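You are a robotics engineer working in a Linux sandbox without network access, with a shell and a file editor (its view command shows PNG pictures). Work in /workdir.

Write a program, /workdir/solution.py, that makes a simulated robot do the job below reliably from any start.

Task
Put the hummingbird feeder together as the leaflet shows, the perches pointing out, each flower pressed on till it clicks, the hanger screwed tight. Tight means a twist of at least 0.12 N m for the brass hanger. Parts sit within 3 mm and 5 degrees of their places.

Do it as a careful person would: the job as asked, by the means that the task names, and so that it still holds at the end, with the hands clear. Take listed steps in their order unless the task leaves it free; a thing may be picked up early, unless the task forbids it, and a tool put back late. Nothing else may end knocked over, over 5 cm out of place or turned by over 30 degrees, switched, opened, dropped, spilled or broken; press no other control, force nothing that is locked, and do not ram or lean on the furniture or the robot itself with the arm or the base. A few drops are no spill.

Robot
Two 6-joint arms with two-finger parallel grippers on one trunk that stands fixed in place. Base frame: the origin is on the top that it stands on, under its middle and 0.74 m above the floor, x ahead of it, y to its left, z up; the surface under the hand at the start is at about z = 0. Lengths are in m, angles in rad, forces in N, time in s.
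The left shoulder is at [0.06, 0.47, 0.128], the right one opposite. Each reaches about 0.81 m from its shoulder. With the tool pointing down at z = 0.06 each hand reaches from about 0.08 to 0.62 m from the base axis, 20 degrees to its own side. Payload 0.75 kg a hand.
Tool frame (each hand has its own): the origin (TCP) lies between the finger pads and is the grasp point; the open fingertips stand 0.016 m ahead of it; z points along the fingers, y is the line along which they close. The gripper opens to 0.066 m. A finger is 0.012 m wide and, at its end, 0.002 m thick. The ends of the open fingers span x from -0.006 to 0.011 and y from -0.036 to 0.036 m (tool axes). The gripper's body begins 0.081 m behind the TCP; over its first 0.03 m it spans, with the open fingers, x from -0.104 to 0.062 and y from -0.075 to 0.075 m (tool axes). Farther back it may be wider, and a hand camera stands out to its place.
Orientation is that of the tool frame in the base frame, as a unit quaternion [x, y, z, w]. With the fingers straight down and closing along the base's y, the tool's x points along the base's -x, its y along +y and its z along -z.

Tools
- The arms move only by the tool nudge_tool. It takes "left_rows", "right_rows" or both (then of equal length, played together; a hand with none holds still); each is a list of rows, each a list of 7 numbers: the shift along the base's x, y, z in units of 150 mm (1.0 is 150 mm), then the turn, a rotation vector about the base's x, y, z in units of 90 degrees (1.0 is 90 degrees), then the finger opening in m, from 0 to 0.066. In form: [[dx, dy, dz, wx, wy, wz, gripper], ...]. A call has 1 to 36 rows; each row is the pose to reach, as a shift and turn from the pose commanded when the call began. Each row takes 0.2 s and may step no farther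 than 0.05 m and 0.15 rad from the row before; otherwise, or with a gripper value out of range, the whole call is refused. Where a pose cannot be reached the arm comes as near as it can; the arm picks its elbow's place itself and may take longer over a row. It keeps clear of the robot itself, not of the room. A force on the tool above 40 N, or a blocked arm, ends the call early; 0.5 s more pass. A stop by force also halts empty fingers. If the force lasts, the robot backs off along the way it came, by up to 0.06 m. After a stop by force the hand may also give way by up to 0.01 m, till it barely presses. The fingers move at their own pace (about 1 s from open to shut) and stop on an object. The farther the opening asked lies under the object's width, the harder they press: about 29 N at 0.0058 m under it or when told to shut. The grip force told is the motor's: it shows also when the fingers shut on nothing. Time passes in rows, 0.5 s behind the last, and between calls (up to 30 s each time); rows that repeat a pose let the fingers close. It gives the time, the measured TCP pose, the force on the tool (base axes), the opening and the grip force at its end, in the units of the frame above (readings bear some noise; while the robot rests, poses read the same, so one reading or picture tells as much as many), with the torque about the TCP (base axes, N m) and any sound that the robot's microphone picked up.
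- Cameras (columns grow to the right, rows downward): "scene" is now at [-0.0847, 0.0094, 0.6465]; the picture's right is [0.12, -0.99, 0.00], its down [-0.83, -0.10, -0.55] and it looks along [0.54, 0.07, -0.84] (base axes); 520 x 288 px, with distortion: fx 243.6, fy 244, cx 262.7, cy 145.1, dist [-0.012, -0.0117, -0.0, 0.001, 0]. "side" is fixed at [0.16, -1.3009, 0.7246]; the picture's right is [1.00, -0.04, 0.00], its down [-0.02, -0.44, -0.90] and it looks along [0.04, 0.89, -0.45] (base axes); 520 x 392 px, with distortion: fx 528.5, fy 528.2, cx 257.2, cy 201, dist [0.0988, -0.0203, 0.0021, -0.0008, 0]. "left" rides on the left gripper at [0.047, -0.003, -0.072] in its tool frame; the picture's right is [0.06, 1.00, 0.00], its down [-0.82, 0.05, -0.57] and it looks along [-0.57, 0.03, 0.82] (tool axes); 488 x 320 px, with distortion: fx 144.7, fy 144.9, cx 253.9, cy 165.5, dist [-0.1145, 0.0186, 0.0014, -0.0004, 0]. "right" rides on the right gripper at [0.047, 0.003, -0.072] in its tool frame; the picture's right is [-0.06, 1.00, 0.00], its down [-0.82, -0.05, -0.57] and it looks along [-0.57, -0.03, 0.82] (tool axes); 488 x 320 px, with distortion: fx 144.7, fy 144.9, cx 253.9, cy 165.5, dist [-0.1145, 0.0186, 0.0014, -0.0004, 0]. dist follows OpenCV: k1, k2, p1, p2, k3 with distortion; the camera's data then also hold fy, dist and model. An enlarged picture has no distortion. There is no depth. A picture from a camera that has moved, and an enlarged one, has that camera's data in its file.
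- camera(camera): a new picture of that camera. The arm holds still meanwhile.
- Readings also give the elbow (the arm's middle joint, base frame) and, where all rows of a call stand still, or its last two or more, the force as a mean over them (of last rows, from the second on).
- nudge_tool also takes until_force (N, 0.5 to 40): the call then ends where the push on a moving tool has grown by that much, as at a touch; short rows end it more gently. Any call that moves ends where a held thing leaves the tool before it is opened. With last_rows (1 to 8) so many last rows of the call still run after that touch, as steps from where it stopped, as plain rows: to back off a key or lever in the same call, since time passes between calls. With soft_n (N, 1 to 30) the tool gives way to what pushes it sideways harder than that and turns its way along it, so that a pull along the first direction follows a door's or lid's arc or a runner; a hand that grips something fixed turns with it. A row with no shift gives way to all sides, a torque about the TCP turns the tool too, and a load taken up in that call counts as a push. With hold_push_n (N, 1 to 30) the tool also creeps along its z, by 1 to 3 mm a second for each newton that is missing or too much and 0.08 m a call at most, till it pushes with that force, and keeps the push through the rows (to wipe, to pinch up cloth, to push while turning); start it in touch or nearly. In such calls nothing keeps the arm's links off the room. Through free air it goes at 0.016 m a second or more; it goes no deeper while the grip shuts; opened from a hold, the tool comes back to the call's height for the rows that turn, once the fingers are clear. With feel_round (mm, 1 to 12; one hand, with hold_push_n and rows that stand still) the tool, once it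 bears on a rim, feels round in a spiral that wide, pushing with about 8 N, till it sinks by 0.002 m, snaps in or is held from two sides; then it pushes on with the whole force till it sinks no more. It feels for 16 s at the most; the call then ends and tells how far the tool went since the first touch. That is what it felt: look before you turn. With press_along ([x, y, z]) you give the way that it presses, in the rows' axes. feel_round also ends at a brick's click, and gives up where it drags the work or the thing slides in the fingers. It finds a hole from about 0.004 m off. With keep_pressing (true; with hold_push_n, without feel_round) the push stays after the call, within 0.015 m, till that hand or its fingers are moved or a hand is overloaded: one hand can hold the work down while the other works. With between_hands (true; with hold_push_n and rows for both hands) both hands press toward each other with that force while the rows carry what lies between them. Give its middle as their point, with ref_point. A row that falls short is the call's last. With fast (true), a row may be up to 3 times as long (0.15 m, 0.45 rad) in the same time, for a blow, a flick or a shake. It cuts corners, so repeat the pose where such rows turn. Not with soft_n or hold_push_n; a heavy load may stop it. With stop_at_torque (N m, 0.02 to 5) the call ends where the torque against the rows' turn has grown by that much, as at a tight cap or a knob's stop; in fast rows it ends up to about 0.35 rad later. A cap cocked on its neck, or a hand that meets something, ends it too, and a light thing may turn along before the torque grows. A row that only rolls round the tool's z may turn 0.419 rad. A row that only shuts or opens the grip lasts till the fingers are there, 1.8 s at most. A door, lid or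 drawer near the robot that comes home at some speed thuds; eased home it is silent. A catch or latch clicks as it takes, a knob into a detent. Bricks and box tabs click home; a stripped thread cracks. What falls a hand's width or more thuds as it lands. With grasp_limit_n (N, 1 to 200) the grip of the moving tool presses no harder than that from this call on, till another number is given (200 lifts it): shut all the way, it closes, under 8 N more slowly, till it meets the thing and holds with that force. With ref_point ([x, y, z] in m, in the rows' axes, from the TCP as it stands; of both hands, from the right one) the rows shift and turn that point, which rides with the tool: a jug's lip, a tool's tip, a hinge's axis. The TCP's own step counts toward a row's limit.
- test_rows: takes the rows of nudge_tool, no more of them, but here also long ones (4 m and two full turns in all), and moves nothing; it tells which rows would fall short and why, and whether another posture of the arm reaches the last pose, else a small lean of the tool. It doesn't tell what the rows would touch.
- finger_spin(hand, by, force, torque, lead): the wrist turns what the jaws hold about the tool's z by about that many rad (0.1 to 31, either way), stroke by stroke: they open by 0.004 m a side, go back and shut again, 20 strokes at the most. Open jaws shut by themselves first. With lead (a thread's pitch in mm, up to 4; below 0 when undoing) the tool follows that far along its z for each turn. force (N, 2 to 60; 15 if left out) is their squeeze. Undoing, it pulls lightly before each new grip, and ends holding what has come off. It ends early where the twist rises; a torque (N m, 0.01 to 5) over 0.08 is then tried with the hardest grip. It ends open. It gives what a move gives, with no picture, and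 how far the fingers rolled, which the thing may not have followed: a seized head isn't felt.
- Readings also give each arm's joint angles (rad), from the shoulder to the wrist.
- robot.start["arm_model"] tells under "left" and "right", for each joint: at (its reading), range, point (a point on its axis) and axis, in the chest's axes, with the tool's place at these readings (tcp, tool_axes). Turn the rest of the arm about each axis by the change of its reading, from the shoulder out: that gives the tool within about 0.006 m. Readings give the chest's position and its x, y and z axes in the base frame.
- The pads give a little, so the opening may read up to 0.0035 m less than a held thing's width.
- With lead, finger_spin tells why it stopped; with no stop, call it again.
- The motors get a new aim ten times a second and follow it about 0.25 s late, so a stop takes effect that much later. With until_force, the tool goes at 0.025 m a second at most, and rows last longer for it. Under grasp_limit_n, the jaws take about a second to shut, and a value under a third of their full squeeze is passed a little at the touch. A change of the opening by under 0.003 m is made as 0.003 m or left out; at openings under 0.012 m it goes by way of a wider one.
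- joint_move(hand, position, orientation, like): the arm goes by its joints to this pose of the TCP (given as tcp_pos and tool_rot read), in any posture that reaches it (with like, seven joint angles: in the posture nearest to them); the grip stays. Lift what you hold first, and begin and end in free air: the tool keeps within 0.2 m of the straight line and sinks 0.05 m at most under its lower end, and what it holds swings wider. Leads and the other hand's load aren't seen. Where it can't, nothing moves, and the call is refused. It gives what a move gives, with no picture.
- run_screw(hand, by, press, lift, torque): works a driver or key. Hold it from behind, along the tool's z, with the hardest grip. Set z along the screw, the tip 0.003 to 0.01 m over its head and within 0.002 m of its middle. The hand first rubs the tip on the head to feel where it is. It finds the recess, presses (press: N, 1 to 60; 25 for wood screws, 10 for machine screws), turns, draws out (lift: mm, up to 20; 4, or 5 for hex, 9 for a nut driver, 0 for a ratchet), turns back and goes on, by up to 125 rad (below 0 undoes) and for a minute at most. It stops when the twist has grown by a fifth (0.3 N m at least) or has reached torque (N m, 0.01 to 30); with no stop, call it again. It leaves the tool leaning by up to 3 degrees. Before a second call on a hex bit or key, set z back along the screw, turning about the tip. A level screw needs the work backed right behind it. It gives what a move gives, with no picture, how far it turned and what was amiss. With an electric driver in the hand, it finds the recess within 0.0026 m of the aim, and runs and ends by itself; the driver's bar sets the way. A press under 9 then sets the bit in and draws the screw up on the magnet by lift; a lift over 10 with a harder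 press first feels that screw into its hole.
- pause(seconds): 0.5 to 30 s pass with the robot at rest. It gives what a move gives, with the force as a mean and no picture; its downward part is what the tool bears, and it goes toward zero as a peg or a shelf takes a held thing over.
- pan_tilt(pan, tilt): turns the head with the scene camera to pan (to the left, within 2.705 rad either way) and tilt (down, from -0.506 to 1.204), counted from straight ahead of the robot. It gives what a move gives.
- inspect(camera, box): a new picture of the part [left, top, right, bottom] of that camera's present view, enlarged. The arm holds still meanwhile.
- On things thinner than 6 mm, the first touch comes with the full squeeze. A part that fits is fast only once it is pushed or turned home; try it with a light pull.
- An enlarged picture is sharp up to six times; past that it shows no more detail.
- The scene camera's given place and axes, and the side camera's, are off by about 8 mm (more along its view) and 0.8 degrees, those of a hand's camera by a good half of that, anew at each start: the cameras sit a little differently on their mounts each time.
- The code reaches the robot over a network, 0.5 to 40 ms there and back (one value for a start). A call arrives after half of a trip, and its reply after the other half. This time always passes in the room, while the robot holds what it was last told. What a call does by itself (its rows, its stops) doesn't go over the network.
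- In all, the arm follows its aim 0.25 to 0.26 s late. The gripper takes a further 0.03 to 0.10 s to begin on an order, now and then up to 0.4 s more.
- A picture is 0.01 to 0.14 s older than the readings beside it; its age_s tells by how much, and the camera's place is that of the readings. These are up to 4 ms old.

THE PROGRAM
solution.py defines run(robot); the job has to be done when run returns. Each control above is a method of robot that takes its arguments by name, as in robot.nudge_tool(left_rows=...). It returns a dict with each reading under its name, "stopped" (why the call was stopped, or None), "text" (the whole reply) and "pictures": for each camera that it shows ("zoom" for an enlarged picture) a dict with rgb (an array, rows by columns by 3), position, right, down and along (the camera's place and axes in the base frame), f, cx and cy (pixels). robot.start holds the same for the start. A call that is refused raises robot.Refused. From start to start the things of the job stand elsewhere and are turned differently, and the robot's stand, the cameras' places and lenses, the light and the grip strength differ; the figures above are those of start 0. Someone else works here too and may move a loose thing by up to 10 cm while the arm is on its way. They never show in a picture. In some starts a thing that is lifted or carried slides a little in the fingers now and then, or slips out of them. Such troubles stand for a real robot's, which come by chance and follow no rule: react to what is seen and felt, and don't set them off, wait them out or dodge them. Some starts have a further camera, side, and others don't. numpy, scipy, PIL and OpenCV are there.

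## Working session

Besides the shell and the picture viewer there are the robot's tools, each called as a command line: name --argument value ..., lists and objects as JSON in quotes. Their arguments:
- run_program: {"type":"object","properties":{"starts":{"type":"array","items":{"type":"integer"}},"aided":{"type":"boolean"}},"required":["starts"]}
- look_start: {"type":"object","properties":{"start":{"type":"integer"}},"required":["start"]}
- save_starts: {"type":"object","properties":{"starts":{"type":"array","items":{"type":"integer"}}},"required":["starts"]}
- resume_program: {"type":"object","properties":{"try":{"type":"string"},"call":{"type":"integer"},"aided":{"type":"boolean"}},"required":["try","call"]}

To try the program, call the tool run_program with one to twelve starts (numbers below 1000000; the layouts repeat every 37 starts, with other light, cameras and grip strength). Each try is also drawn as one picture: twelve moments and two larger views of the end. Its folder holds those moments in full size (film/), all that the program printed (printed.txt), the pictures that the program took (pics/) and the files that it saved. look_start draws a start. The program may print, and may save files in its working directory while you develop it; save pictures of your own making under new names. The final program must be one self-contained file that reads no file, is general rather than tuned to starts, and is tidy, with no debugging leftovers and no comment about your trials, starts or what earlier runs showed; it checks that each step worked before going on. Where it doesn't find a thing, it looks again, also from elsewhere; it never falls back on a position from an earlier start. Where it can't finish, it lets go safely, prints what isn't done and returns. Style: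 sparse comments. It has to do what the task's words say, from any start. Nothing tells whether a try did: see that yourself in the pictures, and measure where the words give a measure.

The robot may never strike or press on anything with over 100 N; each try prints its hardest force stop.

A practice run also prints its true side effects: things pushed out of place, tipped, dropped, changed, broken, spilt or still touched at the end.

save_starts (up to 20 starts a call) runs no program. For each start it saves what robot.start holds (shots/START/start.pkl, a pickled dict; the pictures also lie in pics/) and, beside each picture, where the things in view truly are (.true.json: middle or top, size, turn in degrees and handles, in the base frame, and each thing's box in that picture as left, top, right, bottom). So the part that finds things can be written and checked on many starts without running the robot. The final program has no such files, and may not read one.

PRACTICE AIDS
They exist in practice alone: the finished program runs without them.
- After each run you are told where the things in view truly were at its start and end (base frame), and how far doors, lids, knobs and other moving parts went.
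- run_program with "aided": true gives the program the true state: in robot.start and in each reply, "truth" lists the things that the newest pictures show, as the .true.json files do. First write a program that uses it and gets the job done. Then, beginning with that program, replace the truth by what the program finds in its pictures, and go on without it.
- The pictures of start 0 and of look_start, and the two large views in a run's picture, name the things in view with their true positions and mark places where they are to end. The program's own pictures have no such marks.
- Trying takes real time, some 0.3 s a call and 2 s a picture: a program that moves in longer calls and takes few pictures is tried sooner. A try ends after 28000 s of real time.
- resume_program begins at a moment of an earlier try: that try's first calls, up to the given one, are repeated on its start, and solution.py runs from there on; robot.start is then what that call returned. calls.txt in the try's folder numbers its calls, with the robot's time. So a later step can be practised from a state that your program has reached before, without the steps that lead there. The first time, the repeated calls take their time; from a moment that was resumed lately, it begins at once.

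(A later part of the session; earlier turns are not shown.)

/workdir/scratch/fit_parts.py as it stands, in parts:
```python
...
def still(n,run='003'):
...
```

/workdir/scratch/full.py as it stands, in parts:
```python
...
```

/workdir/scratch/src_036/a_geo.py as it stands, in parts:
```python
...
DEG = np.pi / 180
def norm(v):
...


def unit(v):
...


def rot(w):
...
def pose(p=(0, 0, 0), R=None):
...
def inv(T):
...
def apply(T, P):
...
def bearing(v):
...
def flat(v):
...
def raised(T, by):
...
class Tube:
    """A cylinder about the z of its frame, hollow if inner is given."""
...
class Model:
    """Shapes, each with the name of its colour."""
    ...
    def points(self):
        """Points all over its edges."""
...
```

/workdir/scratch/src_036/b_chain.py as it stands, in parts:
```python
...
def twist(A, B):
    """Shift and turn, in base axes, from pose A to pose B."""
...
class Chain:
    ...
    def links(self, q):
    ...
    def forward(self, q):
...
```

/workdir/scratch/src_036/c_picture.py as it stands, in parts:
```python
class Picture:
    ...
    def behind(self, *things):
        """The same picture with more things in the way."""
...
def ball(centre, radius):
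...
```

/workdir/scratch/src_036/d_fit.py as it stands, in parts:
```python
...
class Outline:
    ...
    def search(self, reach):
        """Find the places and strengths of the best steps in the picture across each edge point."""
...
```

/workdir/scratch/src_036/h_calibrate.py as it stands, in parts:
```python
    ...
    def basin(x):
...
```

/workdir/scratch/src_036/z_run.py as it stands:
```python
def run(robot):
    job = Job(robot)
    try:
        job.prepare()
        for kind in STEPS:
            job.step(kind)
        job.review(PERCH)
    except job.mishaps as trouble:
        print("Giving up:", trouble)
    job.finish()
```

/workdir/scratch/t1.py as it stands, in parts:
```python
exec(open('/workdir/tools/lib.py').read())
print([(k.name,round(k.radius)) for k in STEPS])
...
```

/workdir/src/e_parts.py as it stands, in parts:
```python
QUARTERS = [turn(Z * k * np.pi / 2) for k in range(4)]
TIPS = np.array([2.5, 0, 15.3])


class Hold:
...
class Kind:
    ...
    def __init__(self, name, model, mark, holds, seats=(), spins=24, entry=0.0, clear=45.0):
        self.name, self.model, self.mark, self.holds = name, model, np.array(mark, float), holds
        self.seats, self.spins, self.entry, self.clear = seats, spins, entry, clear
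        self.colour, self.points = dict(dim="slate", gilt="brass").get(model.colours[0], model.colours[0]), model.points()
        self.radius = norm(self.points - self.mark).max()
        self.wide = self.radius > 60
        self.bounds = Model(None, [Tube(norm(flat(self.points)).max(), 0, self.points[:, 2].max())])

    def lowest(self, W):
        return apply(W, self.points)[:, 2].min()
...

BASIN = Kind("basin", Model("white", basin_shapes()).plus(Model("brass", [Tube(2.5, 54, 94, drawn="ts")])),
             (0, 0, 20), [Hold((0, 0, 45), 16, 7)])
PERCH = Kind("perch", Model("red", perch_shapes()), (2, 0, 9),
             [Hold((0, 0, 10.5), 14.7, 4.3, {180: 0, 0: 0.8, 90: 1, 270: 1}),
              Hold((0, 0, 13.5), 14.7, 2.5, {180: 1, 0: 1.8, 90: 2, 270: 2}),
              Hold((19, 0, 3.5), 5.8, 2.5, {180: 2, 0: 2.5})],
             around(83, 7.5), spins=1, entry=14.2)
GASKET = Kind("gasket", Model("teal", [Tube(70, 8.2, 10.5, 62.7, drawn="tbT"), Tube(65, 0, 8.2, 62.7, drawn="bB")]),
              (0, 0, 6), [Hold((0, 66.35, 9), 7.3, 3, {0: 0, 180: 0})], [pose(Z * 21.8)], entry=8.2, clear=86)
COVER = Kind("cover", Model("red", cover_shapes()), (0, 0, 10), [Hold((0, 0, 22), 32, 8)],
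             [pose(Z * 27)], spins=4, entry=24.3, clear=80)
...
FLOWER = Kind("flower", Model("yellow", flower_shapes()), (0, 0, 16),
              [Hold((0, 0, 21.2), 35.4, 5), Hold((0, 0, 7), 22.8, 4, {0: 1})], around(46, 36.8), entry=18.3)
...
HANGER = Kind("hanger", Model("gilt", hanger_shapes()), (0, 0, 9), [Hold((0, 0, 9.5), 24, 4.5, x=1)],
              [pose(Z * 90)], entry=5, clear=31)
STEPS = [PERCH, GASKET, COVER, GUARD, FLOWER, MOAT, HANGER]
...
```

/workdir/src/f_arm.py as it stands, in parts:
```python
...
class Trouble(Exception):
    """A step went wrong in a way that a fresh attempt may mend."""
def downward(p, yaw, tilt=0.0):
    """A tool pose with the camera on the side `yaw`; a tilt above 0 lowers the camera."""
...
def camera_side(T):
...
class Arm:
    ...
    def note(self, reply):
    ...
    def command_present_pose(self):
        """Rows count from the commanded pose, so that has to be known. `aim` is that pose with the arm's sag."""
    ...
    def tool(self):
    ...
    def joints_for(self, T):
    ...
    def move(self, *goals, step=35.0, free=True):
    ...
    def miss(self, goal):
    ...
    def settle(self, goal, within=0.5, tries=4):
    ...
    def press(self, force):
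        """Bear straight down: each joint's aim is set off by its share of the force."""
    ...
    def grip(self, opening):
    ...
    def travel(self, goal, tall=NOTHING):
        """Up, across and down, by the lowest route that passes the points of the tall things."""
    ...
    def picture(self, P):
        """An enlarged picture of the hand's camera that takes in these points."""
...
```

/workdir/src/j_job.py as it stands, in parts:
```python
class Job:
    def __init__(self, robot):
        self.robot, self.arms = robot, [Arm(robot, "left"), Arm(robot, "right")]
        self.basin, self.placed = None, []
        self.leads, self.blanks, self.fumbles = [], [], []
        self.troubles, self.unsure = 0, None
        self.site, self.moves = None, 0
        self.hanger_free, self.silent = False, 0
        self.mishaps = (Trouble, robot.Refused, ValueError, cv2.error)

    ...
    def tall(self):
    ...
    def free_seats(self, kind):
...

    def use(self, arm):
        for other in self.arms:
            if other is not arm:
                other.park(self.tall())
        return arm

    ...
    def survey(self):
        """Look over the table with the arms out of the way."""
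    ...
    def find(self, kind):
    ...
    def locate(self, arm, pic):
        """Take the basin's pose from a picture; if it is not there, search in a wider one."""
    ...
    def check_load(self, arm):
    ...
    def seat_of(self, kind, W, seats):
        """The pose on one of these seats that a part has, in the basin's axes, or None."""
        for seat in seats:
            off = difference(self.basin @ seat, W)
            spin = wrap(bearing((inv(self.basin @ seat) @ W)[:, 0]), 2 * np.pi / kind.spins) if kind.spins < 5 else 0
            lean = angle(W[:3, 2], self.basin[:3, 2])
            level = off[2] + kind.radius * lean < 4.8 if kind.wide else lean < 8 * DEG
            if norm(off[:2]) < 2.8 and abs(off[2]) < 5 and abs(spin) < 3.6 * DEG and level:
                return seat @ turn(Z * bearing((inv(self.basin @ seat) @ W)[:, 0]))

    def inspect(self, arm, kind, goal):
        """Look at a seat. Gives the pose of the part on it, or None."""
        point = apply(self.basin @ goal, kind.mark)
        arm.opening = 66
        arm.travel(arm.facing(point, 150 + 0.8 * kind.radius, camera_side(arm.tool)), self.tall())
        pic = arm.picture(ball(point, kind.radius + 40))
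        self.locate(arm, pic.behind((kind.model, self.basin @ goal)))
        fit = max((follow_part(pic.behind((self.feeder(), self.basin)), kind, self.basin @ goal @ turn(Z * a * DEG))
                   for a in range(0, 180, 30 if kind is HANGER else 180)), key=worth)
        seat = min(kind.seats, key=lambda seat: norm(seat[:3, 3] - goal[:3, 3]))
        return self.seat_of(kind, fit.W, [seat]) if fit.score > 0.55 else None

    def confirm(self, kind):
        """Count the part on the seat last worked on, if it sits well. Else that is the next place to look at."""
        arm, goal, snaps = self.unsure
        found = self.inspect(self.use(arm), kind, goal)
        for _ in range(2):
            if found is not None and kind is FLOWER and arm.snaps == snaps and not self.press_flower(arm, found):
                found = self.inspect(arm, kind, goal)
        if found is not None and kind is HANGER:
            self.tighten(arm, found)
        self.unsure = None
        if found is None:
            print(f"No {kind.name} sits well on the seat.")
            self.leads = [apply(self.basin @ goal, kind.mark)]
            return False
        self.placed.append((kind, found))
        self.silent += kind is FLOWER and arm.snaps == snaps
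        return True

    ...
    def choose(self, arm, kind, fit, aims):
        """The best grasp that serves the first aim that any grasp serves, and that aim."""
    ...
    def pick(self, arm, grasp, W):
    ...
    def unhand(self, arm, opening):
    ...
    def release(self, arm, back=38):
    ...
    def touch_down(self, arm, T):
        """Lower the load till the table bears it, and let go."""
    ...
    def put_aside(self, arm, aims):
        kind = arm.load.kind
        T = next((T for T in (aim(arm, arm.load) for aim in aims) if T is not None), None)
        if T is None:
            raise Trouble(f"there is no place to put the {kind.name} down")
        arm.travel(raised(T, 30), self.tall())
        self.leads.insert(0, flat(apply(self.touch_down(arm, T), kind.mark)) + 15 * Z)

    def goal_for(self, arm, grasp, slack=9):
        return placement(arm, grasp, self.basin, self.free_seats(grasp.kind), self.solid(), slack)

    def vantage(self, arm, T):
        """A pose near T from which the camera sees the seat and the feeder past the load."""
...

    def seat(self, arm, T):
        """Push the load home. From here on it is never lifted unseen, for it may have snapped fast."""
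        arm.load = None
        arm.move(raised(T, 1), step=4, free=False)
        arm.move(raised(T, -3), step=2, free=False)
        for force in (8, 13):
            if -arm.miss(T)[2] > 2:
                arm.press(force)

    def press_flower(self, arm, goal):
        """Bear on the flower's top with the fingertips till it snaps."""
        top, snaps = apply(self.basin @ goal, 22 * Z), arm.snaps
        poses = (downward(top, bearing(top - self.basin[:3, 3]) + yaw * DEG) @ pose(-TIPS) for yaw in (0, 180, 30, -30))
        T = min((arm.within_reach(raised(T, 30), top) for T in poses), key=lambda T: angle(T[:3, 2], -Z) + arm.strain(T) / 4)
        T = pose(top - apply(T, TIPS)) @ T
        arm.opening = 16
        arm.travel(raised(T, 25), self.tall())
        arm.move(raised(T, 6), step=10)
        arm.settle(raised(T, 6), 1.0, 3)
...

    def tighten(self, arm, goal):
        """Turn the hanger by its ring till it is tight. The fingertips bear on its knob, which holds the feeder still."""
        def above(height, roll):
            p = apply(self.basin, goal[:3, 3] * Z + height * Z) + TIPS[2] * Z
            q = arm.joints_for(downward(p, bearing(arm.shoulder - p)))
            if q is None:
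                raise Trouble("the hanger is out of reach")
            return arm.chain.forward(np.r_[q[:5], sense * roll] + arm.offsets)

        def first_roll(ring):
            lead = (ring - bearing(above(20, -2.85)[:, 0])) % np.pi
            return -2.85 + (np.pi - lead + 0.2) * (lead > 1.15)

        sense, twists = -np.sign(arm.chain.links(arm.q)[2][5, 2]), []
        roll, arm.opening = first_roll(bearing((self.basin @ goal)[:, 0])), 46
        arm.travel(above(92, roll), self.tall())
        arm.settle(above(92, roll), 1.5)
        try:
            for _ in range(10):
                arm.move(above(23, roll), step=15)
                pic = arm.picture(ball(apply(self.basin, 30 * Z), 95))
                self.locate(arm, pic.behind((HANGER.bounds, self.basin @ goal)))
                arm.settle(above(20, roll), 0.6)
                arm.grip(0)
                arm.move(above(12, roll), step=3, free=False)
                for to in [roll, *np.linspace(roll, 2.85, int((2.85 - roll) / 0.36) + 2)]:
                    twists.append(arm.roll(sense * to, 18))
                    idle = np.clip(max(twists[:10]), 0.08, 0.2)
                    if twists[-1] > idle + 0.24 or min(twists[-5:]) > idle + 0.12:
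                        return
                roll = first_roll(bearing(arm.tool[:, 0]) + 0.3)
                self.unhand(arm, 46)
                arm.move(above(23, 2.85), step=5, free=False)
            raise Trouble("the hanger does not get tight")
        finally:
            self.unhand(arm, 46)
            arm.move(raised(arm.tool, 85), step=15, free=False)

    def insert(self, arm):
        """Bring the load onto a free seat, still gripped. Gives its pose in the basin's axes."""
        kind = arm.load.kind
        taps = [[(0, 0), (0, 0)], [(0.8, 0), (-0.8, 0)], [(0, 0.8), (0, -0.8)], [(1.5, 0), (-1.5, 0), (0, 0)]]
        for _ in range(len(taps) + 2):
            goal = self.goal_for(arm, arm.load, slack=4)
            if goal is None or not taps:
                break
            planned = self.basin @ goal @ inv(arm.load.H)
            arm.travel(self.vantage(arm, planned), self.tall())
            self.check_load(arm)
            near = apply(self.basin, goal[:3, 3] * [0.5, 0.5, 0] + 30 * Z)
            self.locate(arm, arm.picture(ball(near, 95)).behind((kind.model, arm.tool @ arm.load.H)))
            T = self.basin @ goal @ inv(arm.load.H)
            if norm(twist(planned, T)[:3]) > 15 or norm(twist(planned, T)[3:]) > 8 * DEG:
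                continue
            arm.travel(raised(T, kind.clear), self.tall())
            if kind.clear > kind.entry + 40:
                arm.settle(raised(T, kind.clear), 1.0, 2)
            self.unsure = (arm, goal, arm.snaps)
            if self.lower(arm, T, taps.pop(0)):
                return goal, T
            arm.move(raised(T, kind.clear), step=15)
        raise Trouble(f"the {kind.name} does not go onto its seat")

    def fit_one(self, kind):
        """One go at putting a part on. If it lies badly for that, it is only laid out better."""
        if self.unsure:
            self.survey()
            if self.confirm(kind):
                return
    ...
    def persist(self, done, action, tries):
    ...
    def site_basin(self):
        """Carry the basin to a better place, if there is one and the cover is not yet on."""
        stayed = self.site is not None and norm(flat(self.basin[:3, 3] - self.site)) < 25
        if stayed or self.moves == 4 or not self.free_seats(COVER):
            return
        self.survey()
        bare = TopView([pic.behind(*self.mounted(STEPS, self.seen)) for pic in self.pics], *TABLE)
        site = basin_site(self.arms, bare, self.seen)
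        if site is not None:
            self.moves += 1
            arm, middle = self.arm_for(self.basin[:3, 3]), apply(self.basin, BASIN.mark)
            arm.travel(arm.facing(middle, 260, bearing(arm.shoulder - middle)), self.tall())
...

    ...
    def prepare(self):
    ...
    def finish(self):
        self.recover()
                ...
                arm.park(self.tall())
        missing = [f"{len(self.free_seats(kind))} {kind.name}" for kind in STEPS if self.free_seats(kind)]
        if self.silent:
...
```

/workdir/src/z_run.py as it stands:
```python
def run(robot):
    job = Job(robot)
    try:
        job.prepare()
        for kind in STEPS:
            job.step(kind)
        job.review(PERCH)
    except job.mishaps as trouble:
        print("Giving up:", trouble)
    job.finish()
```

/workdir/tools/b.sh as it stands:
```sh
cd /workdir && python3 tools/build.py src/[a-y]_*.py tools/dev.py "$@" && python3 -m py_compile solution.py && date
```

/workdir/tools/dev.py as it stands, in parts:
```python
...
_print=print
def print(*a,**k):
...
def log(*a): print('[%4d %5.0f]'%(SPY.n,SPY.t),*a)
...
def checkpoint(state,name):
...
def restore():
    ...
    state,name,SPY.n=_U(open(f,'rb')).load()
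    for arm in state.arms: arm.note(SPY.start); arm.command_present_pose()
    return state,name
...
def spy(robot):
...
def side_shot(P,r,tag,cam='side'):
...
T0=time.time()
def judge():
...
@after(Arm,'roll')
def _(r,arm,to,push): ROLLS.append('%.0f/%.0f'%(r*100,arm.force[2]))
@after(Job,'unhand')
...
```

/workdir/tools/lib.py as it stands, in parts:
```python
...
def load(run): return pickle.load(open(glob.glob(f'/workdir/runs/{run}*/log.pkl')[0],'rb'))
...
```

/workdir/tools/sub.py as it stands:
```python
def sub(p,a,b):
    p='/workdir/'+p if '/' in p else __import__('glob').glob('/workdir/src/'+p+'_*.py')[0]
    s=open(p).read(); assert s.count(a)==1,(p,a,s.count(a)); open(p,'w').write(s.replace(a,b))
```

```bash
cd /workdir && cat > scratch/edit2.py <<'EOF'
import sys,re; sys.path.insert(0,'/workdir/tools')
from sub import sub
sub('e','''        self.wide = self.radius > 60
        self.bounds = Model(None, [Tube(norm(flat(self.points)).max(), 0, self.points[:, 2].max())])
''','''        self.bounds = Model(None, [Tube(norm(flat(self.points)).max(), 0, self.points[:, 2].max())])
        self.wide = self.bounds.shapes[0].outer > 60
''')
sub('j','kind.radius * lean < 4.8','kind.radius * lean < 5.5')
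s=open('/workdir/src/j_job.py').read()
def swap(name,new):
    global s
    m=re.search(r'    def %s\(self.*?(?=\n    def |\n    # |\Z)'%name,s,re.S); assert m,name
    s=s[:m.start()]+new.lstrip('\n')+s[m.end():]
swap('lower','''
    def lower(self, arm, T, gate, offsets):
        """Feel the load down past a height over T. False if it catches there at each of these offsets."""
        for offset in offsets:
            aim = pose(rot(Z * camera_side(T)) @ (*offset, 0)) @ T
            arm.move(raised(aim, gate + 3.5), step=12)
            arm.settle(raised(aim, gate + 3.5), 0.5)
            for depth in (2.5, 6):
                arm.move(raised(aim, gate - depth), step=2, free=False)
            if -arm.miss(T)[2] < gate - 3:
                return True
            arm.move(raised(aim, gate + 3.5), free=False)
        return False
''')
swap('seat','''
    def seat(self, arm, T):
        """Push the load home. From here on it is never lifted unseen, for it may have snapped fast."""
        kind, arm.load = arm.load.kind, None
        if kind is GASKET:
            # Drawn against the near wall, its far side drops in and the outer finger gets past the rim.
            out = unit(flat(T[:3, 3] - self.basin[:3, 3]))
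            for by, height in ((4.5, 4), (4.5, -0.5), (2, -1)):
                arm.move(pose(out * by + Z * height) @ T, step=2, free=False)
            return
        for height in (*np.arange(1, kind.entry - 9, 6)[::-1], -3):
            arm.move(raised(T, height), step=3, free=False)
            if -arm.miss(T)[2] > height + 7:
                break
        for force in (8, 13):
            if -arm.miss(T)[2] > 2:
                arm.press(force)
''')
swap('tighten','''
    def tighten(self, arm, goal):
        """Turn the hanger by its ring till it is tight. The fingertips bear on its knob, which holds the feeder still."""
        def above(height, roll):
            p = apply(self.basin, goal[:3, 3] * Z + height * Z) + TIPS[2] * Z
            q = arm.joints_for(downward(p, bearing(arm.shoulder - p)))
            if q is None:
                raise Trouble("the hanger is out of reach")
            return arm.chain.forward(np.r_[q[:5], sense * roll] + arm.offsets)

        def first_roll(ring):
            lead = (ring - bearing(above(20, -2.85)[:, 0])) % np.pi
            return -2.85 + (np.pi - lead + 0.2) * (lead > 1.15)

        def stroke(first):
            """The wrist's angle at which the hanger held against it, or None."""
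            for to in [first, *np.linspace(first, 2.85, int((2.85 - first) / 0.36) + 2)]:
                twists.append(arm.roll(sense * to, 18))
                idle = np.clip(max(twists[:10]), 0.08, 0.18)
                if twists[-1] > idle + 0.24 or min(twists[-5:]) > idle + 0.12:
                    arm.roll(arm.q[5] - sense * 0.08, 6)
                    return to

        sense, twists, held = -np.sign(arm.chain.links(arm.q)[2][5, 2]), [], None
        roll, arm.opening = first_roll(bearing((self.basin @ goal)[:, 0])), 46
        arm.travel(above(92, roll), self.tall())
        arm.settle(above(92, roll), 1.5)
        try:
            for _ in range(12):
                arm.move(above(23, roll), step=15)
                pic = arm.picture(ball(apply(self.basin, 30 * Z), 95))
                self.locate(arm, pic.behind((HANGER.bounds, self.basin @ goal)))
                arm.settle(above(20, roll), 0.6)
                arm.grip(0)
                arm.move(above(12, roll), step=3, free=False)
                before, held = held, stroke(roll)
                if before is not None and held is not None and held < roll + 2.4:
                    return
                roll = first_roll(bearing(arm.tool[:, 0]) + 0.3)
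                self.unhand(arm, 46)
                arm.move(above(23, sense * arm.q[5]), step=5, free=False)
            raise Trouble("the hanger does not get tight")
        finally:
            self.unhand(arm, 46)
            arm.move(raised(arm.tool, 85), step=15, free=False)
''')
swap('insert','''
    def insert(self, arm):
        """Bring the load onto a free seat, still gripped. Gives its pose in the basin's axes, and the tool's."""
        kind = arm.load.kind
        taps = list(np.array([[(0, 0), (0, 0)], [(1, 0), (-1, 0)], [(0, 1), (0, -1)], [(2, 0), (-2, 0)]])
                    * (2 if kind is COVER else 0.8))
        for _ in range(len(taps) + 2):
            goal = self.goal_for(arm, arm.load, slack=4)
            if goal is None or not taps:
                break
            planned = self.basin @ goal @ inv(arm.load.H)
            arm.travel(raised(planned, kind.clear) if kind is COVER else self.vantage(arm, planned), self.tall())
            self.check_load(arm)
            if kind is not COVER:
                near = apply(self.basin, goal[:3, 3] * [0.5, 0.5, 0] + 30 * Z)
                self.locate(arm, arm.picture(ball(near, 95)).behind((kind.model, arm.tool @ arm.load.H)))
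            T = self.basin @ goal @ inv(arm.load.H)
            if norm(twist(planned, T)[:3]) > 15 or norm(twist(planned, T)[3:]) > 8 * DEG:
                continue
            arm.travel(raised(T, kind.clear), self.tall())
            if kind is GASKET:
                arm.settle(raised(T, kind.clear), 1.0, 2)
            if kind is COVER and not self.lower(arm, T, ROD_TOP - goal[2, 3] - 5, [(0, 0)]):
                break
            self.unsure = (arm, goal, arm.snaps)
            if self.lower(arm, T, kind.entry, taps.pop(0)):
                return goal, T
            arm.move(raised(T, kind.clear), step=15)
        raise Trouble(f"the {kind.name} does not go onto its seat")
''')
swap('fit_one','''
    def fit_one(self):
        """One go at putting the next part on. If it lies badly for that, it is only laid out better."""
        kind = self.missing()[0]
        if self.unsure:
            self.survey()
            if self.confirm(kind):
                return
        self.site_basin()
        arm, fit = self.find(kind)
        seated = self.seat_of(kind, fit.W, self.free_seats(kind))
        if seated is not None:
            self.unsure = (arm, seated, arm.snaps)
            if self.confirm(kind):
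                return
        aside = [self.standing, self.lying]
        aims = [functools.partial(self.goal_for, slack=18), self.goal_for]
        if kind is COVER and norm(flat(fit.W[:3, 3] - self.basin[:3, 3])) < 100:
            aims = []
        elif kind is COVER and not self.review(arm, GASKET):
            # The held cover hides the feeder, so this is also the last look at where that stands.
            return
        grasp, aim = self.choose(arm, kind, fit, aims + aside)
        self.pick(arm, grasp, fit.W)
        if aim in aside:
            self.check_load(arm)
            return self.put_aside(arm, aside)
        self.asides = 0
        goal, T = self.insert(arm)
        self.seat(arm, T)
        self.release(arm, 88 if kind is HANGER else 38)
        self.confirm(kind)
''')
swap('step','''
    def assemble(self):
        self.leads = []
        self.persist(lambda: not self.missing(), self.fit_one, 50)
''')
swap('review','''
    def review(self, arm, kind):
        """Look at the parts of a kind once more. One that has come off no longer counts."""
        for entry in [entry for entry in self.placed if entry[0] is kind]:
            self.placed = [other for other in self.placed if other is not entry]
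            try:
                if self.inspect(self.use(arm), *entry) is None and self.inspect(arm, *entry, turned=35) is None:
                    print(f"A {kind.name} is off its seat.")
                    entry, self.leads = None, []
            finally:
                self.placed += [entry] if entry else []
        return not self.free_seats(kind)
''')
open('/workdir/src/j_job.py','w').write(s)
sub('j','''    def inspect(self, arm, kind, goal):''','''    def inspect(self, arm, kind, goal, turned=0):''')
sub('j','''150 + 0.8 * kind.radius, camera_side(arm.tool)), self.tall())''','''150 + 0.8 * kind.radius, camera_side(arm.tool) + turned * DEG), self.tall())''')
sub('j','''    def use(self, arm):''','''    def missing(self):
        return [kind for kind in STEPS if self.free_seats(kind)]

    def use(self, arm):''')
sub('j','''        missing = [f"{len(self.free_seats(kind))} {kind.name}" for kind in STEPS if self.free_seats(kind)]''','''        missing = [f"{len(self.free_seats(kind))} {kind.name}" for kind in self.missing()]''')
sub('j','''        self.placed.append((kind, found))
''','''        self.placed.append((kind, found))
        self.leads = self.leads if self.free_seats(kind) else []
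''')
sub('j','''        self.leads.insert(0, flat(apply(self.touch_down(arm, T), kind.mark)) + 15 * Z)
''','''        self.leads.insert(0, flat(apply(self.touch_down(arm, T), kind.mark)) + 15 * Z)
        self.asides += 1
        if self.asides > 2:
            self.site, self.asides, self.troubles = None, 0, self.troubles + 1
''')
sub('j','self.site, self.moves = None, 0','self.site, self.moves, self.asides = None, 0, 0')
sub('j','if stayed or self.moves == 4 or','if stayed or self.moves == 6 or')
sub('e','TIPS = np.array([2.5, 0, 15.3])\n','TIPS = np.array([2.5, 0, 15.3])\nROD_TOP = 94\n')
sub('e','Tube(2.5, 54, 94,','Tube(2.5, 54, ROD_TOP,')
open('/workdir/src/z_run.py','w').write('''def run(robot):
    job = Job(robot)
    try:
        job.prepare()
        job.assemble()
        job.review(job.arms[0], PERCH)
        job.assemble()
    except job.mishaps as trouble:
        print("Giving up:", trouble)
    job.finish()
''')
EOF
python3 scratch/edit2.py; grep -n "leads" src/j_job.py
```

```text
5:        self.leads, self.blanks, self.fumbles = [], [], []
98:        while self.leads:
99:            yield self.leads.pop(0)
101:        self.leads = fresh(self.loose_spots(kind, self.pics, *TABLE, self.seen))
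102:        self.leads.sort(key=lambda at: sum(norm(flat(at - T[:3, 3])) < 30 for T in self.fumbles) // 2
104:        while self.leads:
105:            yield self.leads.pop(0)
203:            self.leads = [apply(self.basin @ goal, kind.mark)]
206:        self.leads = self.leads if self.free_seats(kind) else []
297:        self.leads.insert(0, flat(apply(self.touch_down(arm, T), kind.mark)) + 15 * Z)
490:                self.troubles, self.leads = self.troubles + 1, []
548:        self.leads = []
558:                    entry, self.leads = None, []
```

```bash
cd /workdir && cat > scratch/edit3.py <<'EOF'
import sys,re; sys.path.insert(0,'/workdir/tools')
from sub import sub
sub('j','ROD_TOP - goal[2, 3] - 5,','ROD_TOP - goal[2, 3] - 7,')
sub('j','''        if self.unsure:
            self.survey()''','''        if self.unsure and not kind.wide:
            self.survey()''')
sub('j','''        self.site_basin()
        arm, fit = self.find(kind)''','''        self.unsure = None
        self.site_basin()
        arm, fit = self.find(kind)''')
sub('tools/dev.py',"ROLLS.append('%.0f/%.0f'%(r*100,arm.force[2]))","ROLLS.append('%.0f/%.0f'%(r*100,arm.force[2])); print('roll %.2f tq'%to,np.array(arm.reply[arm.hand+'_torque'])*100,'F',arm.force,'tips',apply(arm.tool,[0,0,TIPS[2]]),'gap %.1f'%arm.gap,file=open('roll.txt','a')) if 0 else _print('roll %.2f tq'%to,np.array(arm.reply[arm.hand+'_torque'])*100,'F',arm.force,'tips',apply(arm.tool,[0,0,TIPS[2]]),'gap %.1f'%arm.gap,file=open('roll.txt','a'))")
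sub('tools/dev.py',"    for arm in state.arms: arm.note","    state.__dict__.setdefault('asides',0)\n    for arm in state.arms: arm.note")
open('/workdir/scratch/full.py','w').write('''_fit=Job.fit_one
def fit_one(job):
    k=job.missing()[0]; _fit(job)
    if not job.free_seats(k): job.use(None); checkpoint(job,k.name)
Job.fit_one=fit_one
def run(robot):
    robot=spy(robot); job,name=restore()
    try:
        if job is None:
            job=Job(robot); job.prepare(); job.use(None); checkpoint(job,"prepared")
        else: job.troubles=0
        job.assemble()
        job.review(job.arms[0], PERCH)
        job.assemble()
    except job.mishaps as trouble:
        print("Giving up:", trouble); print(traceback.format_exc())
    job.finish(); judge(); side_shot(apply(job.basin,60*Z),130,'end','scene'); print('RESULT real %.0f s'%(time.time()-T0))
''')
open('/workdir/scratch/feel.py','w').write('''
OFFS=[(2.8,0),(0,-2.8),(-2.5,2),(0,3.5)]
def lower(job, arm, T, gate, offsets):
    offset=OFFS[len([1 for k,_ in job.placed if k is FLOWER])%4]
    aim = pose(rot(Z * camera_side(T)) @ (*offset, 0)) @ T
    arm.move(raised(aim, gate + 3.5), step=12)
    arm.settle(raised(aim, gate + 3.5), 0.5)
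    arm.move(raised(aim, gate - 2.5), step=2, free=False)
    log('  at',-arm.miss(T),arm.force)
    r=arm.robot.nudge_tool(**{arm.hand+'_rows':[[0,0,0,0,0,0,0]]*4},hold_push_n=5,feel_round=5,press_along=[0,0,-1])
    arm.note(r); log('  felt',-arm.miss(T),arm.force,'gap',arm.gap)
    arm.command_present_pose(); log('  synced',-arm.miss(T),arm.force)
    if -arm.miss(T)[2] < gate - 3: return True
    arm.move(raised(aim, gate + 3.5), free=False)
    return False
Job.lower=lower
'''+open('/workdir/scratch/full.py').read())
EOF
python3 scratch/edit3.py; grep CHECKPOINT runs/036_start4/log.txt; sh tools/b.sh scratch/feel.py
```

```text
[ 118   141] CHECKPOINT prepared call 118 t 140.9
[ 276   328] CHECKPOINT perch call 276 t 327.9
[ 310   371] CHECKPOINT gasket call 310 t 371.0
[ 377   443] CHECKPOINT cover call 377 t 443.1
[ 507   592] CHECKPOINT bee guard call 507 t 591.8
[ 820   910] CHECKPOINT flower call 820 t 910.5
[ 854   948] CHECKPOINT ant moat call 854 t 948.5
[1031  1174] CHECKPOINT hanger call 1031 t 1174.3
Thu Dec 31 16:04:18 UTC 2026
```

resume_program --try "036_start4" --call 507 --aided true

```text
start 4: the program ran to its end; ended at 1202 s after 457 calls; force stops 0; side effects: none; picture: runs/037_start4/film.png
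truly, at the start (base frame, m): nectar basin middle [0.293, 0.032, 0.047], turned 55.0 degrees; feeder perch middle [0.154, 0.272, 0.013], turned -63.0 degrees; feeder perch middle [0.154, 0.353, 0.015], turned -33.0 degrees; feeder perch middle [0.261, 0.322, 0.018], turned 175.0 degrees; feeder perch middle [0.243, 0.175, 0.014], turned 126.0 degrees; basin gasket middle [0.391, 0.264, 0.015], turned -90.0 degrees; feeder cover middle [0.44, -0.27, 0.025], turned 15.0 degrees; bee guard middle [0.392, -0.148, 0.023], turned -11.0 degrees; bee guard middle [0.443, -0.082, 0.013], turned -151.0 degrees; bee guard middle [0.327, -0.259, 0.023], turned -6.0 degrees; bee guard middle [0.294, -0.113, 0.023], turned 123.0 degrees; ant moat middle [0.239, 0.397, 0.023], turned 89.0 degrees; feeder flower middle [0.131, -0.105, 0.011], turned -14.0 degrees; feeder flower middle [0.229, -0.168, 0.021], turned 115.0 degrees; feeder flower middle [0.117, -0.34, 0.011], turned -20.0 degrees; feeder flower middle [0.224, -0.264, 0.021], turned 8.0 degrees
truly, at the end (base frame, m): nectar basin middle [0.19, 0.041, 0.047], turned 85.0 degrees; feeder perch middle [0.252, -0.033, 0.016], turned -50.0 degrees; feeder perch middle [0.264, 0.102, 0.016], turned 40.0 degrees; feeder perch middle [0.116, -0.021, 0.016], turned -140.0 degrees; feeder perch middle [0.128, 0.115, 0.016], turned 130.0 degrees; basin gasket middle [0.19, 0.041, 0.027], turned 143.0 degrees; feeder cover middle [0.19, 0.042, 0.043], turned -5.0 degrees; bee guard middle [0.161, 0.076, 0.042], turned 56.0 degrees; bee guard middle [0.225, 0.07, 0.042], turned 115.0 degrees; bee guard middle [0.22, 0.006, 0.042], turned -74.0 degrees; bee guard middle [0.155, 0.012, 0.042], turned -87.0 degrees; ant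 moat middle [0.191, 0.04, 0.073], turned 81.0 degrees; feeder flower middle [0.22, 0.006, 0.048], turned -104.0 degrees; feeder flower middle [0.155, 0.011, 0.048], turned -65.0 degrees; feeder flower middle [0.225, 0.07, 0.048], turned 144.0 degrees; feeder flower middle [0.161, 0.076, 0.048], turned 151.0 degrees
Done: the feeder is together and the hanger is tight.
RESULT real 1824 s
```

```bash
cd /workdir && grep -E " at \[|felt|synced|seat|>>|confirm|stroke|TRUTH|press|Trying" runs/037_start4/log.txt | grep -v vantage | cut -c1-420; cat runs/037_start4/roll.txt | cut -c1-140
```

```text
[ 538   622]   at [-1.9  1.7 17.8] [1.3 2.7 5.8]
[ 539   626]    >> nudge_tool the right tool went since the first touch: [0.0006, -0.0008, -0.0151]
[ 539   626]    >> nudge_tool stopped in row 4 (right hand): it sank and bears again, or is held from two sides; the commanded pose is now the measured one
[ 539   626]   felt [-1.1  0.9  3. ] [0.8 3.  5. ] gap 31.5
[ 540   627]   synced [-1.1  0.8  3. ] [-1.1 -1.6  7.3]
[ 543   630]    >> nudge_tool heard: snap
[ 543   630]   seat ![ 0.1  1.6 10.9]F-1 ![-0.8  0.8  3.2]F5 ![-0.4  0.3  1.9]F11
[ 547   634]   confirm flower True real 742
[ 575   676]   at [ 2.9 -0.7 17.6] [-0.4  2.3  5. ]
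[ 576   679]    >> nudge_tool the right tool went since the first touch: [-0.0005, -0.001, -0.0152]
[ 576   679]    >> nudge_tool heard: snap
[ 576   679]    >> nudge_tool stopped in row 4 (right hand): it sank and bears again, or is held from two sides; the commanded pose is now the measured one
[ 576   679]   felt [ 2.5 -1.9  2.4] [-0.6 -0.1 -0.3] gap 31.5
[ 577   680]   synced [ 2.5 -1.9  2.4] [ 0.2 -1.3  8.1]
[ 581   684]   seat ![ 2.  -1.4  3.4]F-2 ![1.4 0.2 2.1]F6 ![1.4 0.2 2.1]F12 ![1.4 0.2 2. ]F16
[ 585   688]   confirm flower True real 828
[ 614   721]   at [-3.3  1.4 19.8] [-0.3  3.3  7.8]
[ 615   736]    >> nudge_tool the right tool went since the first touch: [-0.001, 0.0052, -0.0097]
[ 615   736]    >> nudge_tool stopped in row 4 (right hand): it sank and bears again, or is held from two sides; the commanded pose is now the measured one
[ 615   736]   felt [-4.2  6.6 10. ] [-0.1 -1.7  1.6] gap 29.5
[ 616   737]   synced [-4.2  6.6  9.9] [-0.3 -2.9  6.5]
[ 621   743]   seat ![-2.2  2.1  6.8]F-0 ![-2.3  3.4  3.9]F7 ![-2.4  3.2  3.5]F5 ![-2.4  3.1  2.3]F13 ![-2.7  2.9 -0.6]F17
[ 642   767]    >> nudge_tool heard: snap
[ 642   767]    press 8 [147.2  73.5  73.9] [ 1.8  4.6 16.1]
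[ 644   770]   pressed True
[ 644   770]   confirm flower True real 994
[ 677   814]   at [-1.5  4.  18.3] [1.2 5.8 7.7]
[ 678   823]    >> nudge_tool the right tool went since the first touch: [-0.0012, 0.0039, -0.0086]
[ 678   823]    >> nudge_tool stopped in row 4 (right hand): it sank and bears again, or is held from two sides; the commanded pose is now the measured one
[ 678   823]   felt [-2.7  7.8  9.7] [0.5 0.2 1.9] gap 29.5
[ 679   824]   synced [-2.8  7.5  9.6] [-1.  -2.5  7.3]
[ 683   828]   seat ![-2.   2.6  6.5]F0 ![-2.   3.3  3.9]F3 ![-1.7  2.9  2.1]F6 ![-1.7  3.   0.9]F12
[ 695   848]    >> nudge_tool heard: snap
[ 695   848]    press 8 [213.3  76.9  74.1] [ 2.4  2.7 13.6]
[ 697   850]   pressed True
[ 697   850]   confirm flower True real 1113
[ 729   884]   at [-2.   0.4 33.3] [ 2.2 -4.1  6.6]
[ 730   890]    >> nudge_tool the left tool went since the first touch: [0.0, 0.0003, -0.0322]
[ 730   890]    >> nudge_tool stopped in row 4 (left hand): it sank and bears again, or is held from two sides; the commanded pose is now the measured one
[ 730   890]   felt [-2.3  0.4  1. ] [ 1.9 -2.2  1.7] gap 14.7
[ 731   890]   synced [-2.2  0.4  1.1] [0.7 0.5 7. ]
[ 736   897]   seat ![-1.5  2.2 18.9]F-3 ![-1.8  1.7 15.6]F2 ![-1.5  2.1  7.7]F2 ![-1.8  2.5  1.4]F0 ![-1.7  1.8  1.3]F3
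[ 740   902]   confirm ant moat True real 1211
[ 790   969]   at [1.1 2.9 5.5] [-0.9 -1.3  7.6]
[ 791   978]    >> nudge_tool the left tool went since the first touch: [-0.0011, -0.0022, -0.0047]
[ 791   978]    >> nudge_tool stopped in row 4 (left hand): it sank and bears again, or is held from two sides; the commanded pose is now the measured one
[ 791   978]   felt [-0.2  0.6  0.6] [ 0.5 -1.   1.4] gap 23.5
[ 792   979]   synced [-0.2  0.7  0.7] [-0.4  0.8  8.1]
[ 793   980]   seat ![-0.3  0.7  0.5]F8
[ 827  1022]   stroke -1/13 5/16 11/15 8/17 6/17 10/21 9/18 4/16 6/17 8/17 10/17 8/20 11/16 12/18 13/20 10/18 11/20 14/18 tips [  1.3   0.8 106.5]
[ 857  1062]   stroke 2/15 6/17 3/15 7/17 3/18 10/17 4/17 7/18 7/18 6/15 6/19 5/19 8/16 6/18 8/20 9/18 10/19 7/18 tips [ -3.6   3.  105.6]
[ 887  1101]   stroke -9/17 -3/13 6/18 9/19 9/17 8/18 9/16 7/18 8/18 9/17 5/17 4/18 7/17 5/18 4/20 6/17 8/17 5/16 tips [ -2.2   0.  105.4]
[ 917  1141]   stroke 3/15 -8/17 8/16 9/18 7/18 10/17 11/16 6/20 4/17 9/18 7/17 5/18 6/18 5/18 11/19 10/16 9/18 13/18 tips [  3.6  -1.3 103.7]
[ 934  1165]   stroke -4/16 5/16 32/16 36/17 -13/9 tips [ -0.3   1.4 107. ]
[ 947  1177]   stroke 0/14 -1/14 39/16 -16/11 tips [ -0.5   1.2 104.9]
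[ 948  1179]   confirm hanger True real 1804
[ 964  1202] TRUTH nectar basin r 0.0 at -40.0 z 47 [0.0, 0.094] yaw -45.0 tilt 0
[ 964  1202] TRUTH feeder perch r 96.5 at -0.0 z 16 [0.006, 0.025] yaw 0.0 tilt 5
[ 964  1202] TRUTH feeder perch r 95.9 at -0.5 z 16 [0.006, 0.025] yaw 0.0 tilt 5
[ 964  1202] TRUTH feeder perch r 96.5 at -0.0 z 16 [0.006, 0.025] yaw 0.0 tilt 5
[ 964  1202] TRUTH feeder perch r 96.5 at -0.0 z 16 [0.006, 0.025] yaw 0.0 tilt 5
[ 964  1202] TRUTH basin gasket r 0.0 at -40.0 z 27 [0.022, 0.032] yaw 13.0 tilt 0
[ 964  1202] TRUTH feeder cover r 1.0 at -40.0 z 43 [0.026, 0.06] yaw -45.0 tilt 0
[ 964  1202] TRUTH bee guard r 45.5 at -0.4 z 42 [0.029, 0.054] yaw 16.0 tilt 0
[ 964  1202] TRUTH bee guard r 45.5 at -0.4 z 42 [0.029, 0.054] yaw -15.0 tilt 0
[ 964  1202] TRUTH bee guard r 46.1 at 0.6 z 42 [0.029, 0.054] yaw -24.0 tilt 0
[ 964  1202] TRUTH bee guard r 45.5 at -0.4 z 42 [0.029, 0.054] yaw -37.0 tilt 0
[ 964  1202] TRUTH ant moat r 1.4 at 5.0 z 73 [0.06, 0.085] yaw 41.0 tilt 0
[ 964  1202] TRUTH feeder flower r 46.1 at 0.6 z 48 [0.037, 0.059] yaw 36.0 tilt 0
[ 964  1202] TRUTH feeder flower r 46.1 at 0.6 z 48 [0.037, 0.059] yaw -15.0 tilt 0
[ 964  1202] TRUTH feeder flower r 45.5 at -0.4 z 48 [0.037, 0.059] yaw 14.0 tilt 0
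[ 964  1202] TRUTH feeder flower r 45.5 at -0.4 z 48 [0.037, 0.059] yaw 21.0 tilt 0
roll 2.85 tq [-1.  0. -1.] F [-0.9  5.7 12.8] tips [189.3  39.5 106.6] gap 3.7
roll 2.85 tq [-15.  -9.   5.] F [-0.8  5.  16. ] tips [189.4  39.5 106.6] gap 3.7
roll 2.49 tq [-24.   0.  11.] F [ 1.2  3.2 15.3] tips [190.6  39.6 106.4] gap 3.7
roll 2.14 tq [-25.   1.   8.] F [ 1.8  0.1 17.1] tips [191.6  39.2 106.3] gap 3.7
roll 1.78 tq [-1.  5.  6.] F [ 1.3 -1.8 16.9] tips [192.1  38.1 106.5] gap 3.7
roll 1.43 tq [ 7.  9. 10.] F [ 2.6 -5.  20.7] tips [192.8  37.3 106.3] gap 3.7
roll 1.07 tq [20.  8.  9.] F [ 1.6 -4.4 17.8] tips [192.7  36.1 106. ] gap 3.7
roll 0.71 tq [30. -1.  4.] F [ 2.1 -4.5 16. ] tips [192.5  34.9 106.1] gap 3.5
roll 0.36 tq [12.  7.  6.] F [ 0.1 -3.7 17.4] tips [191.5  34.1 106. ] gap 3.7
roll -0.00 tq [14.  3.  8.] F [ 1.  -2.  16.8] tips [190.4  33.3 105.9] gap 3.7
roll -0.36 tq [25. 14. 10.] F [-0.2 -3.  17.2] tips [189.4  33.1 105.9] gap 3.7
roll -0.71 tq [-10.  15.   8.] F [-1.8  0.2 19.6] tips [188.4  33.4 105.6] gap 3.5
roll -1.07 tq [-5.  8. 11.] F [-3.2  3.4 16.2] tips [187.4  34.  105.7] gap 3.5
roll -1.43 tq [-4. 17. 12.] F [-0.1  2.5 18.5] tips [186.6  35.  105.6] gap 3.5
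roll -1.78 tq [-7.  3. 13.] F [-1.4  2.3 19.7] tips [186.3  35.8 105.5] gap 3.5
roll -2.14 tq [-11.  -1.  10.] F [-1.8  3.2 17.8] tips [186.3  37.2 105.4] gap 3.7
roll -2.49 tq [-16.  -7.  11.] F [-0.5  3.7 19.8] tips [186.8  37.9 105.5] gap 3.7
roll -2.85 tq [-31.  -4.  14.] F [ 1.1  2.9 17.9] tips [187.5  38.8 105.5] gap 3.7
roll 2.85 tq [10. -8.  2.] F [-1.6  3.4 15.4] tips [189.8  38.7 106.9] gap 3.7
roll 2.85 tq [  8. -15.   6.] F [ 0.7  1.3 16.9] tips [189.9  38.8 106.8] gap 3.7
roll 2.49 tq [-1. -3.  3.] F [-0.7  3.3 15. ] tips [190.7  38.6 106.8] gap 3.7
roll 2.14 tq [ 4. -3.  7.] F [ 1.6  2.2 17.1] tips [192.   38.3 106.8] gap 3.7
roll 1.78 tq [13.  0.  3.] F [ 1.2 -3.1 17.5] tips [192.5  37.3 106.7] gap 3.7
roll 1.43 tq [-1. -9. 10.] F [ 0.5  0.  17.3] tips [192.8  36.4 106.5] gap 3.5
roll 1.07 tq [17.  0.  4.] F [ 0.8 -4.5 17.1] tips [192.8  35.6 106.6] gap 3.5
roll 0.71 tq [ 17. -14.   7.] F [ 1.1 -3.7 17.6] tips [192.4  34.6 106.4] gap 3.5
roll 0.36 tq [ 17. -16.   7.] F [ 1.1 -4.1 18. ] tips [192.   33.8 106.2] gap 3.5
roll -0.00 tq [ -7. -23.   6.] F [-1.   0.8 15.1] tips [190.9  33.2 106.3] gap 3.5
roll -0.36 tq [-6. -8.  6.] F [-0.3 -0.3 19.1] tips [190.1  33.2 106. ] gap 3.7
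roll -0.71 tq [2. 4. 5.] F [ 0.  -0.5 19. ] tips [189.   33.1 106.1] gap 3.5
roll -1.07 tq [-5. -1.  8.] F [-2.2  4.2 16.3] tips [188.2  34.  105.8] gap 3.7
roll -1.43 tq [ 0. -8.  6.] F [-1.1  1.8 18.1] tips [187.7  34.6 105.2] gap 3.7
roll -1.78 tq [12. -4.  8.] F [-0.6 -0.4 19.6] tips [187.5  35.5 104.8] gap 3.7
roll -2.14 tq [-8. -6.  9.] F [-1.6  2.4 17.6] tips [187.5  36.4 104.5] gap 3.7
roll -2.49 tq [-12. -10.  10.] F [ 0.7  0.2 19.1] tips [187.9  37.4 104.5] gap 3.7
roll -2.85 tq [-27. -19.   7.] F [-1.3  4.4 18.5] tips [188.4  38.2 104.4] gap 3.7
roll 2.85 tq [13.  9. -9.] F [-0.3  1.8 17.3] tips [190.7  34.4 111.9] gap 3.7
roll 2.85 tq [-24. -15.  -3.] F [-1.7  4.3 12.8] tips [190.8  34.3 112. ] gap 3.7
roll 2.49 tq [-11.   0.   6.] F [ 0.8 -0.3 17.6] tips [190.6  34.4 111.8] gap 3.7
roll 2.14 tq [-6. -6.  9.] F [-0.1 -0.8 18.6] tips [190.5  34.5 111.5] gap 3.7
roll 1.78 tq [2. 3. 9.] F [-2.2  2.3 17.3] tips [190.3  34.7 111.4] gap 3.7
roll 1.43 tq [ 2. -8.  8.] F [-0.6  0.2 17.7] tips [190.2  35.  111.2] gap 3.7
roll 1.07 tq [ 2. -5.  9.] F [-1.3  1.2 16.3] tips [190.1  35.5 110.8] gap 3.7
roll 0.71 tq [ -3. -18.   7.] F [-1.6  1.7 17.9] tips [190.1  35.8 110.2] gap 3.7
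roll 0.36 tq [ -2. -19.   8.] F [ 1.5 -2.5 18.3] tips [190.3  36.2 108.9] gap 3.7
roll -0.00 tq [ -8. -22.   9.] F [ 0.3 -0.5 16.7] tips [190.6  36.4 108.8] gap 3.5
roll -0.36 tq [ -3. -15.   5.] F [ 0.3 -1.6 16.7] tips [190.9  36.3 108.7] gap 3.5
roll -0.71 tq [-2. -9.  4.] F [ 0.3 -2.  18.4] tips [191.   36.3 108.6] gap 3.5
roll -1.07 tq [6. 4. 7.] F [-0.7  1.  17.4] tips [191.3  36.3 108.6] gap 3.5
roll -1.43 tq [19. -7.  5.] F [ 1.5 -1.5 18.2] tips [191.4  36.  108.5] gap 3.7
roll -1.78 tq [21. -1.  4.] F [ 1.6 -3.1 19.5] tips [191.7  35.5 108.2] gap 3.7
roll -2.14 tq [22. -3.  6.] F [-0.5  2.1 16.8] tips [191.6  35.2 108.1] gap 3.7
roll -2.49 tq [ 18. -13.   8.] F [ 0.3 -1.1 17.2] tips [191.7  35.  107.9] gap 3.7
roll -2.85 tq [ 11. -15.   5.] F [-1.2  0.8 16.2] tips [191.5  34.6 107.9] gap 3.7
roll 2.85 tq [17. 12.  3.] F [ 0.9 -0.1 15. ] tips [193.1  35.3 109.6] gap 3.7
roll 2.85 tq [17. 12. -8.] F [ 1.1  1.2 16.6] tips [193.1  35.3 109.7] gap 3.7
roll 2.49 tq [-1. 23.  8.] F [ 0.5  2.1 15.6] tips [193.2  35.2 109.6] gap 3.7
roll 2.14 tq [13. 12.  9.] F [ 0.9 -1.  18.5] tips [193.4  35.1 109.5] gap 3.7
roll 1.78 tq [18. 17.  7.] F [-1.9  1.2 18.2] tips [193.7  35.1 109.2] gap 3.7
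roll 1.43 tq [ 9. -5. 10.] F [-0.7  3.4 17.3] tips [193.7  35.  109.1] gap 3.7
roll 1.07 tq [-2. -7. 11.] F [-0.8  0.2 15.9] tips [193.8  34.9 108.9] gap 3.7
roll 0.71 tq [ 10. -10.   6.] F [ 1.3 -4.1 19.6] tips [193.8  34.8 108.7] gap 3.7
roll 0.36 tq [  3. -18.   4.] F [-1.   2.7 17.4] tips [193.4  34.7 108.7] gap 3.7
roll -0.00 tq [ 0. -5.  9.] F [ 0.9  1.  17.5] tips [193.4  34.7 108.6] gap 3.5
roll -0.36 tq [-20.   3.   7.] F [ 0.8  0.9 17.1] tips [193.2  34.6 108.5] gap 3.7
roll -0.71 tq [-2.  7.  5.] F [ 1.4 -2.1 18.5] tips [193.1  34.6 108.4] gap 3.7
roll -1.07 tq [17. 10.  6.] F [-0.1 -3.1 18.2] tips [193.   34.7 108.2] gap 3.7
roll -1.43 tq [4. 2. 5.] F [-1.2  1.9 17.5] tips [193.1  34.8 107.9] gap 3.7
roll -1.78 tq [10.  8. 11.] F [ 0.3 -1.  18.6] tips [193.1  35.  107.7] gap 3.7
roll -2.14 tq [10. -6. 10.] F [ 0.5 -0.9 15.9] tips [193.1  35.1 107.5] gap 3.7
roll -2.49 tq [16. -8.  9.] F [-0.4 -2.  18.5] tips [193.2  35.2 107.3] gap 3.7
roll -2.85 tq [ 10. -14.  13.] F [-0.5  1.6 17.9] tips [193.   35.1 107.1] gap 3.7
roll 2.85 tq [ 22. -11.  -4.] F [-1.9  1.6 16.4] tips [193.   35.6 108.4] gap 3.7
roll 2.85 tq [20.  2.  5.] F [ 0.   0.3 16.1] tips [193.1  35.6 108.5] gap 3.7
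roll 2.49 tq [-5. -6. 32.] F [-1.8  2.3 16. ] tips [193.2  35.5 108.4] gap 3.7
roll 2.14 tq [12. 10. 36.] F [ 0.3 -2.  17.1] tips [193.4  35.5 108.3] gap 3.7
roll 2.23 tq [ -2.  -8. -13.] F [-0.7  3.3  8.7] tips [193.2  35.4 108.2] gap 3.7
roll 2.32 tq [-14.  -3.   0.] F [-1.5  6.7 13.7] tips [194.5  36.1 107.6] gap 3.7
roll 2.32 tq [-11.  -1.  -1.] F [ 0.   1.2 14.5] tips [194.6  36.2 105.6] gap 4.0
roll 1.98 tq [10. -6. 39.] F [ 2.3 -2.8 15.6] tips [195.1  35.9 104.5] gap 4.0
roll 2.07 tq [ -2.  -3. -16.] F [ 1.3 -0.3 10.9] tips [194.9  35.8 104.3] gap 3.5
```

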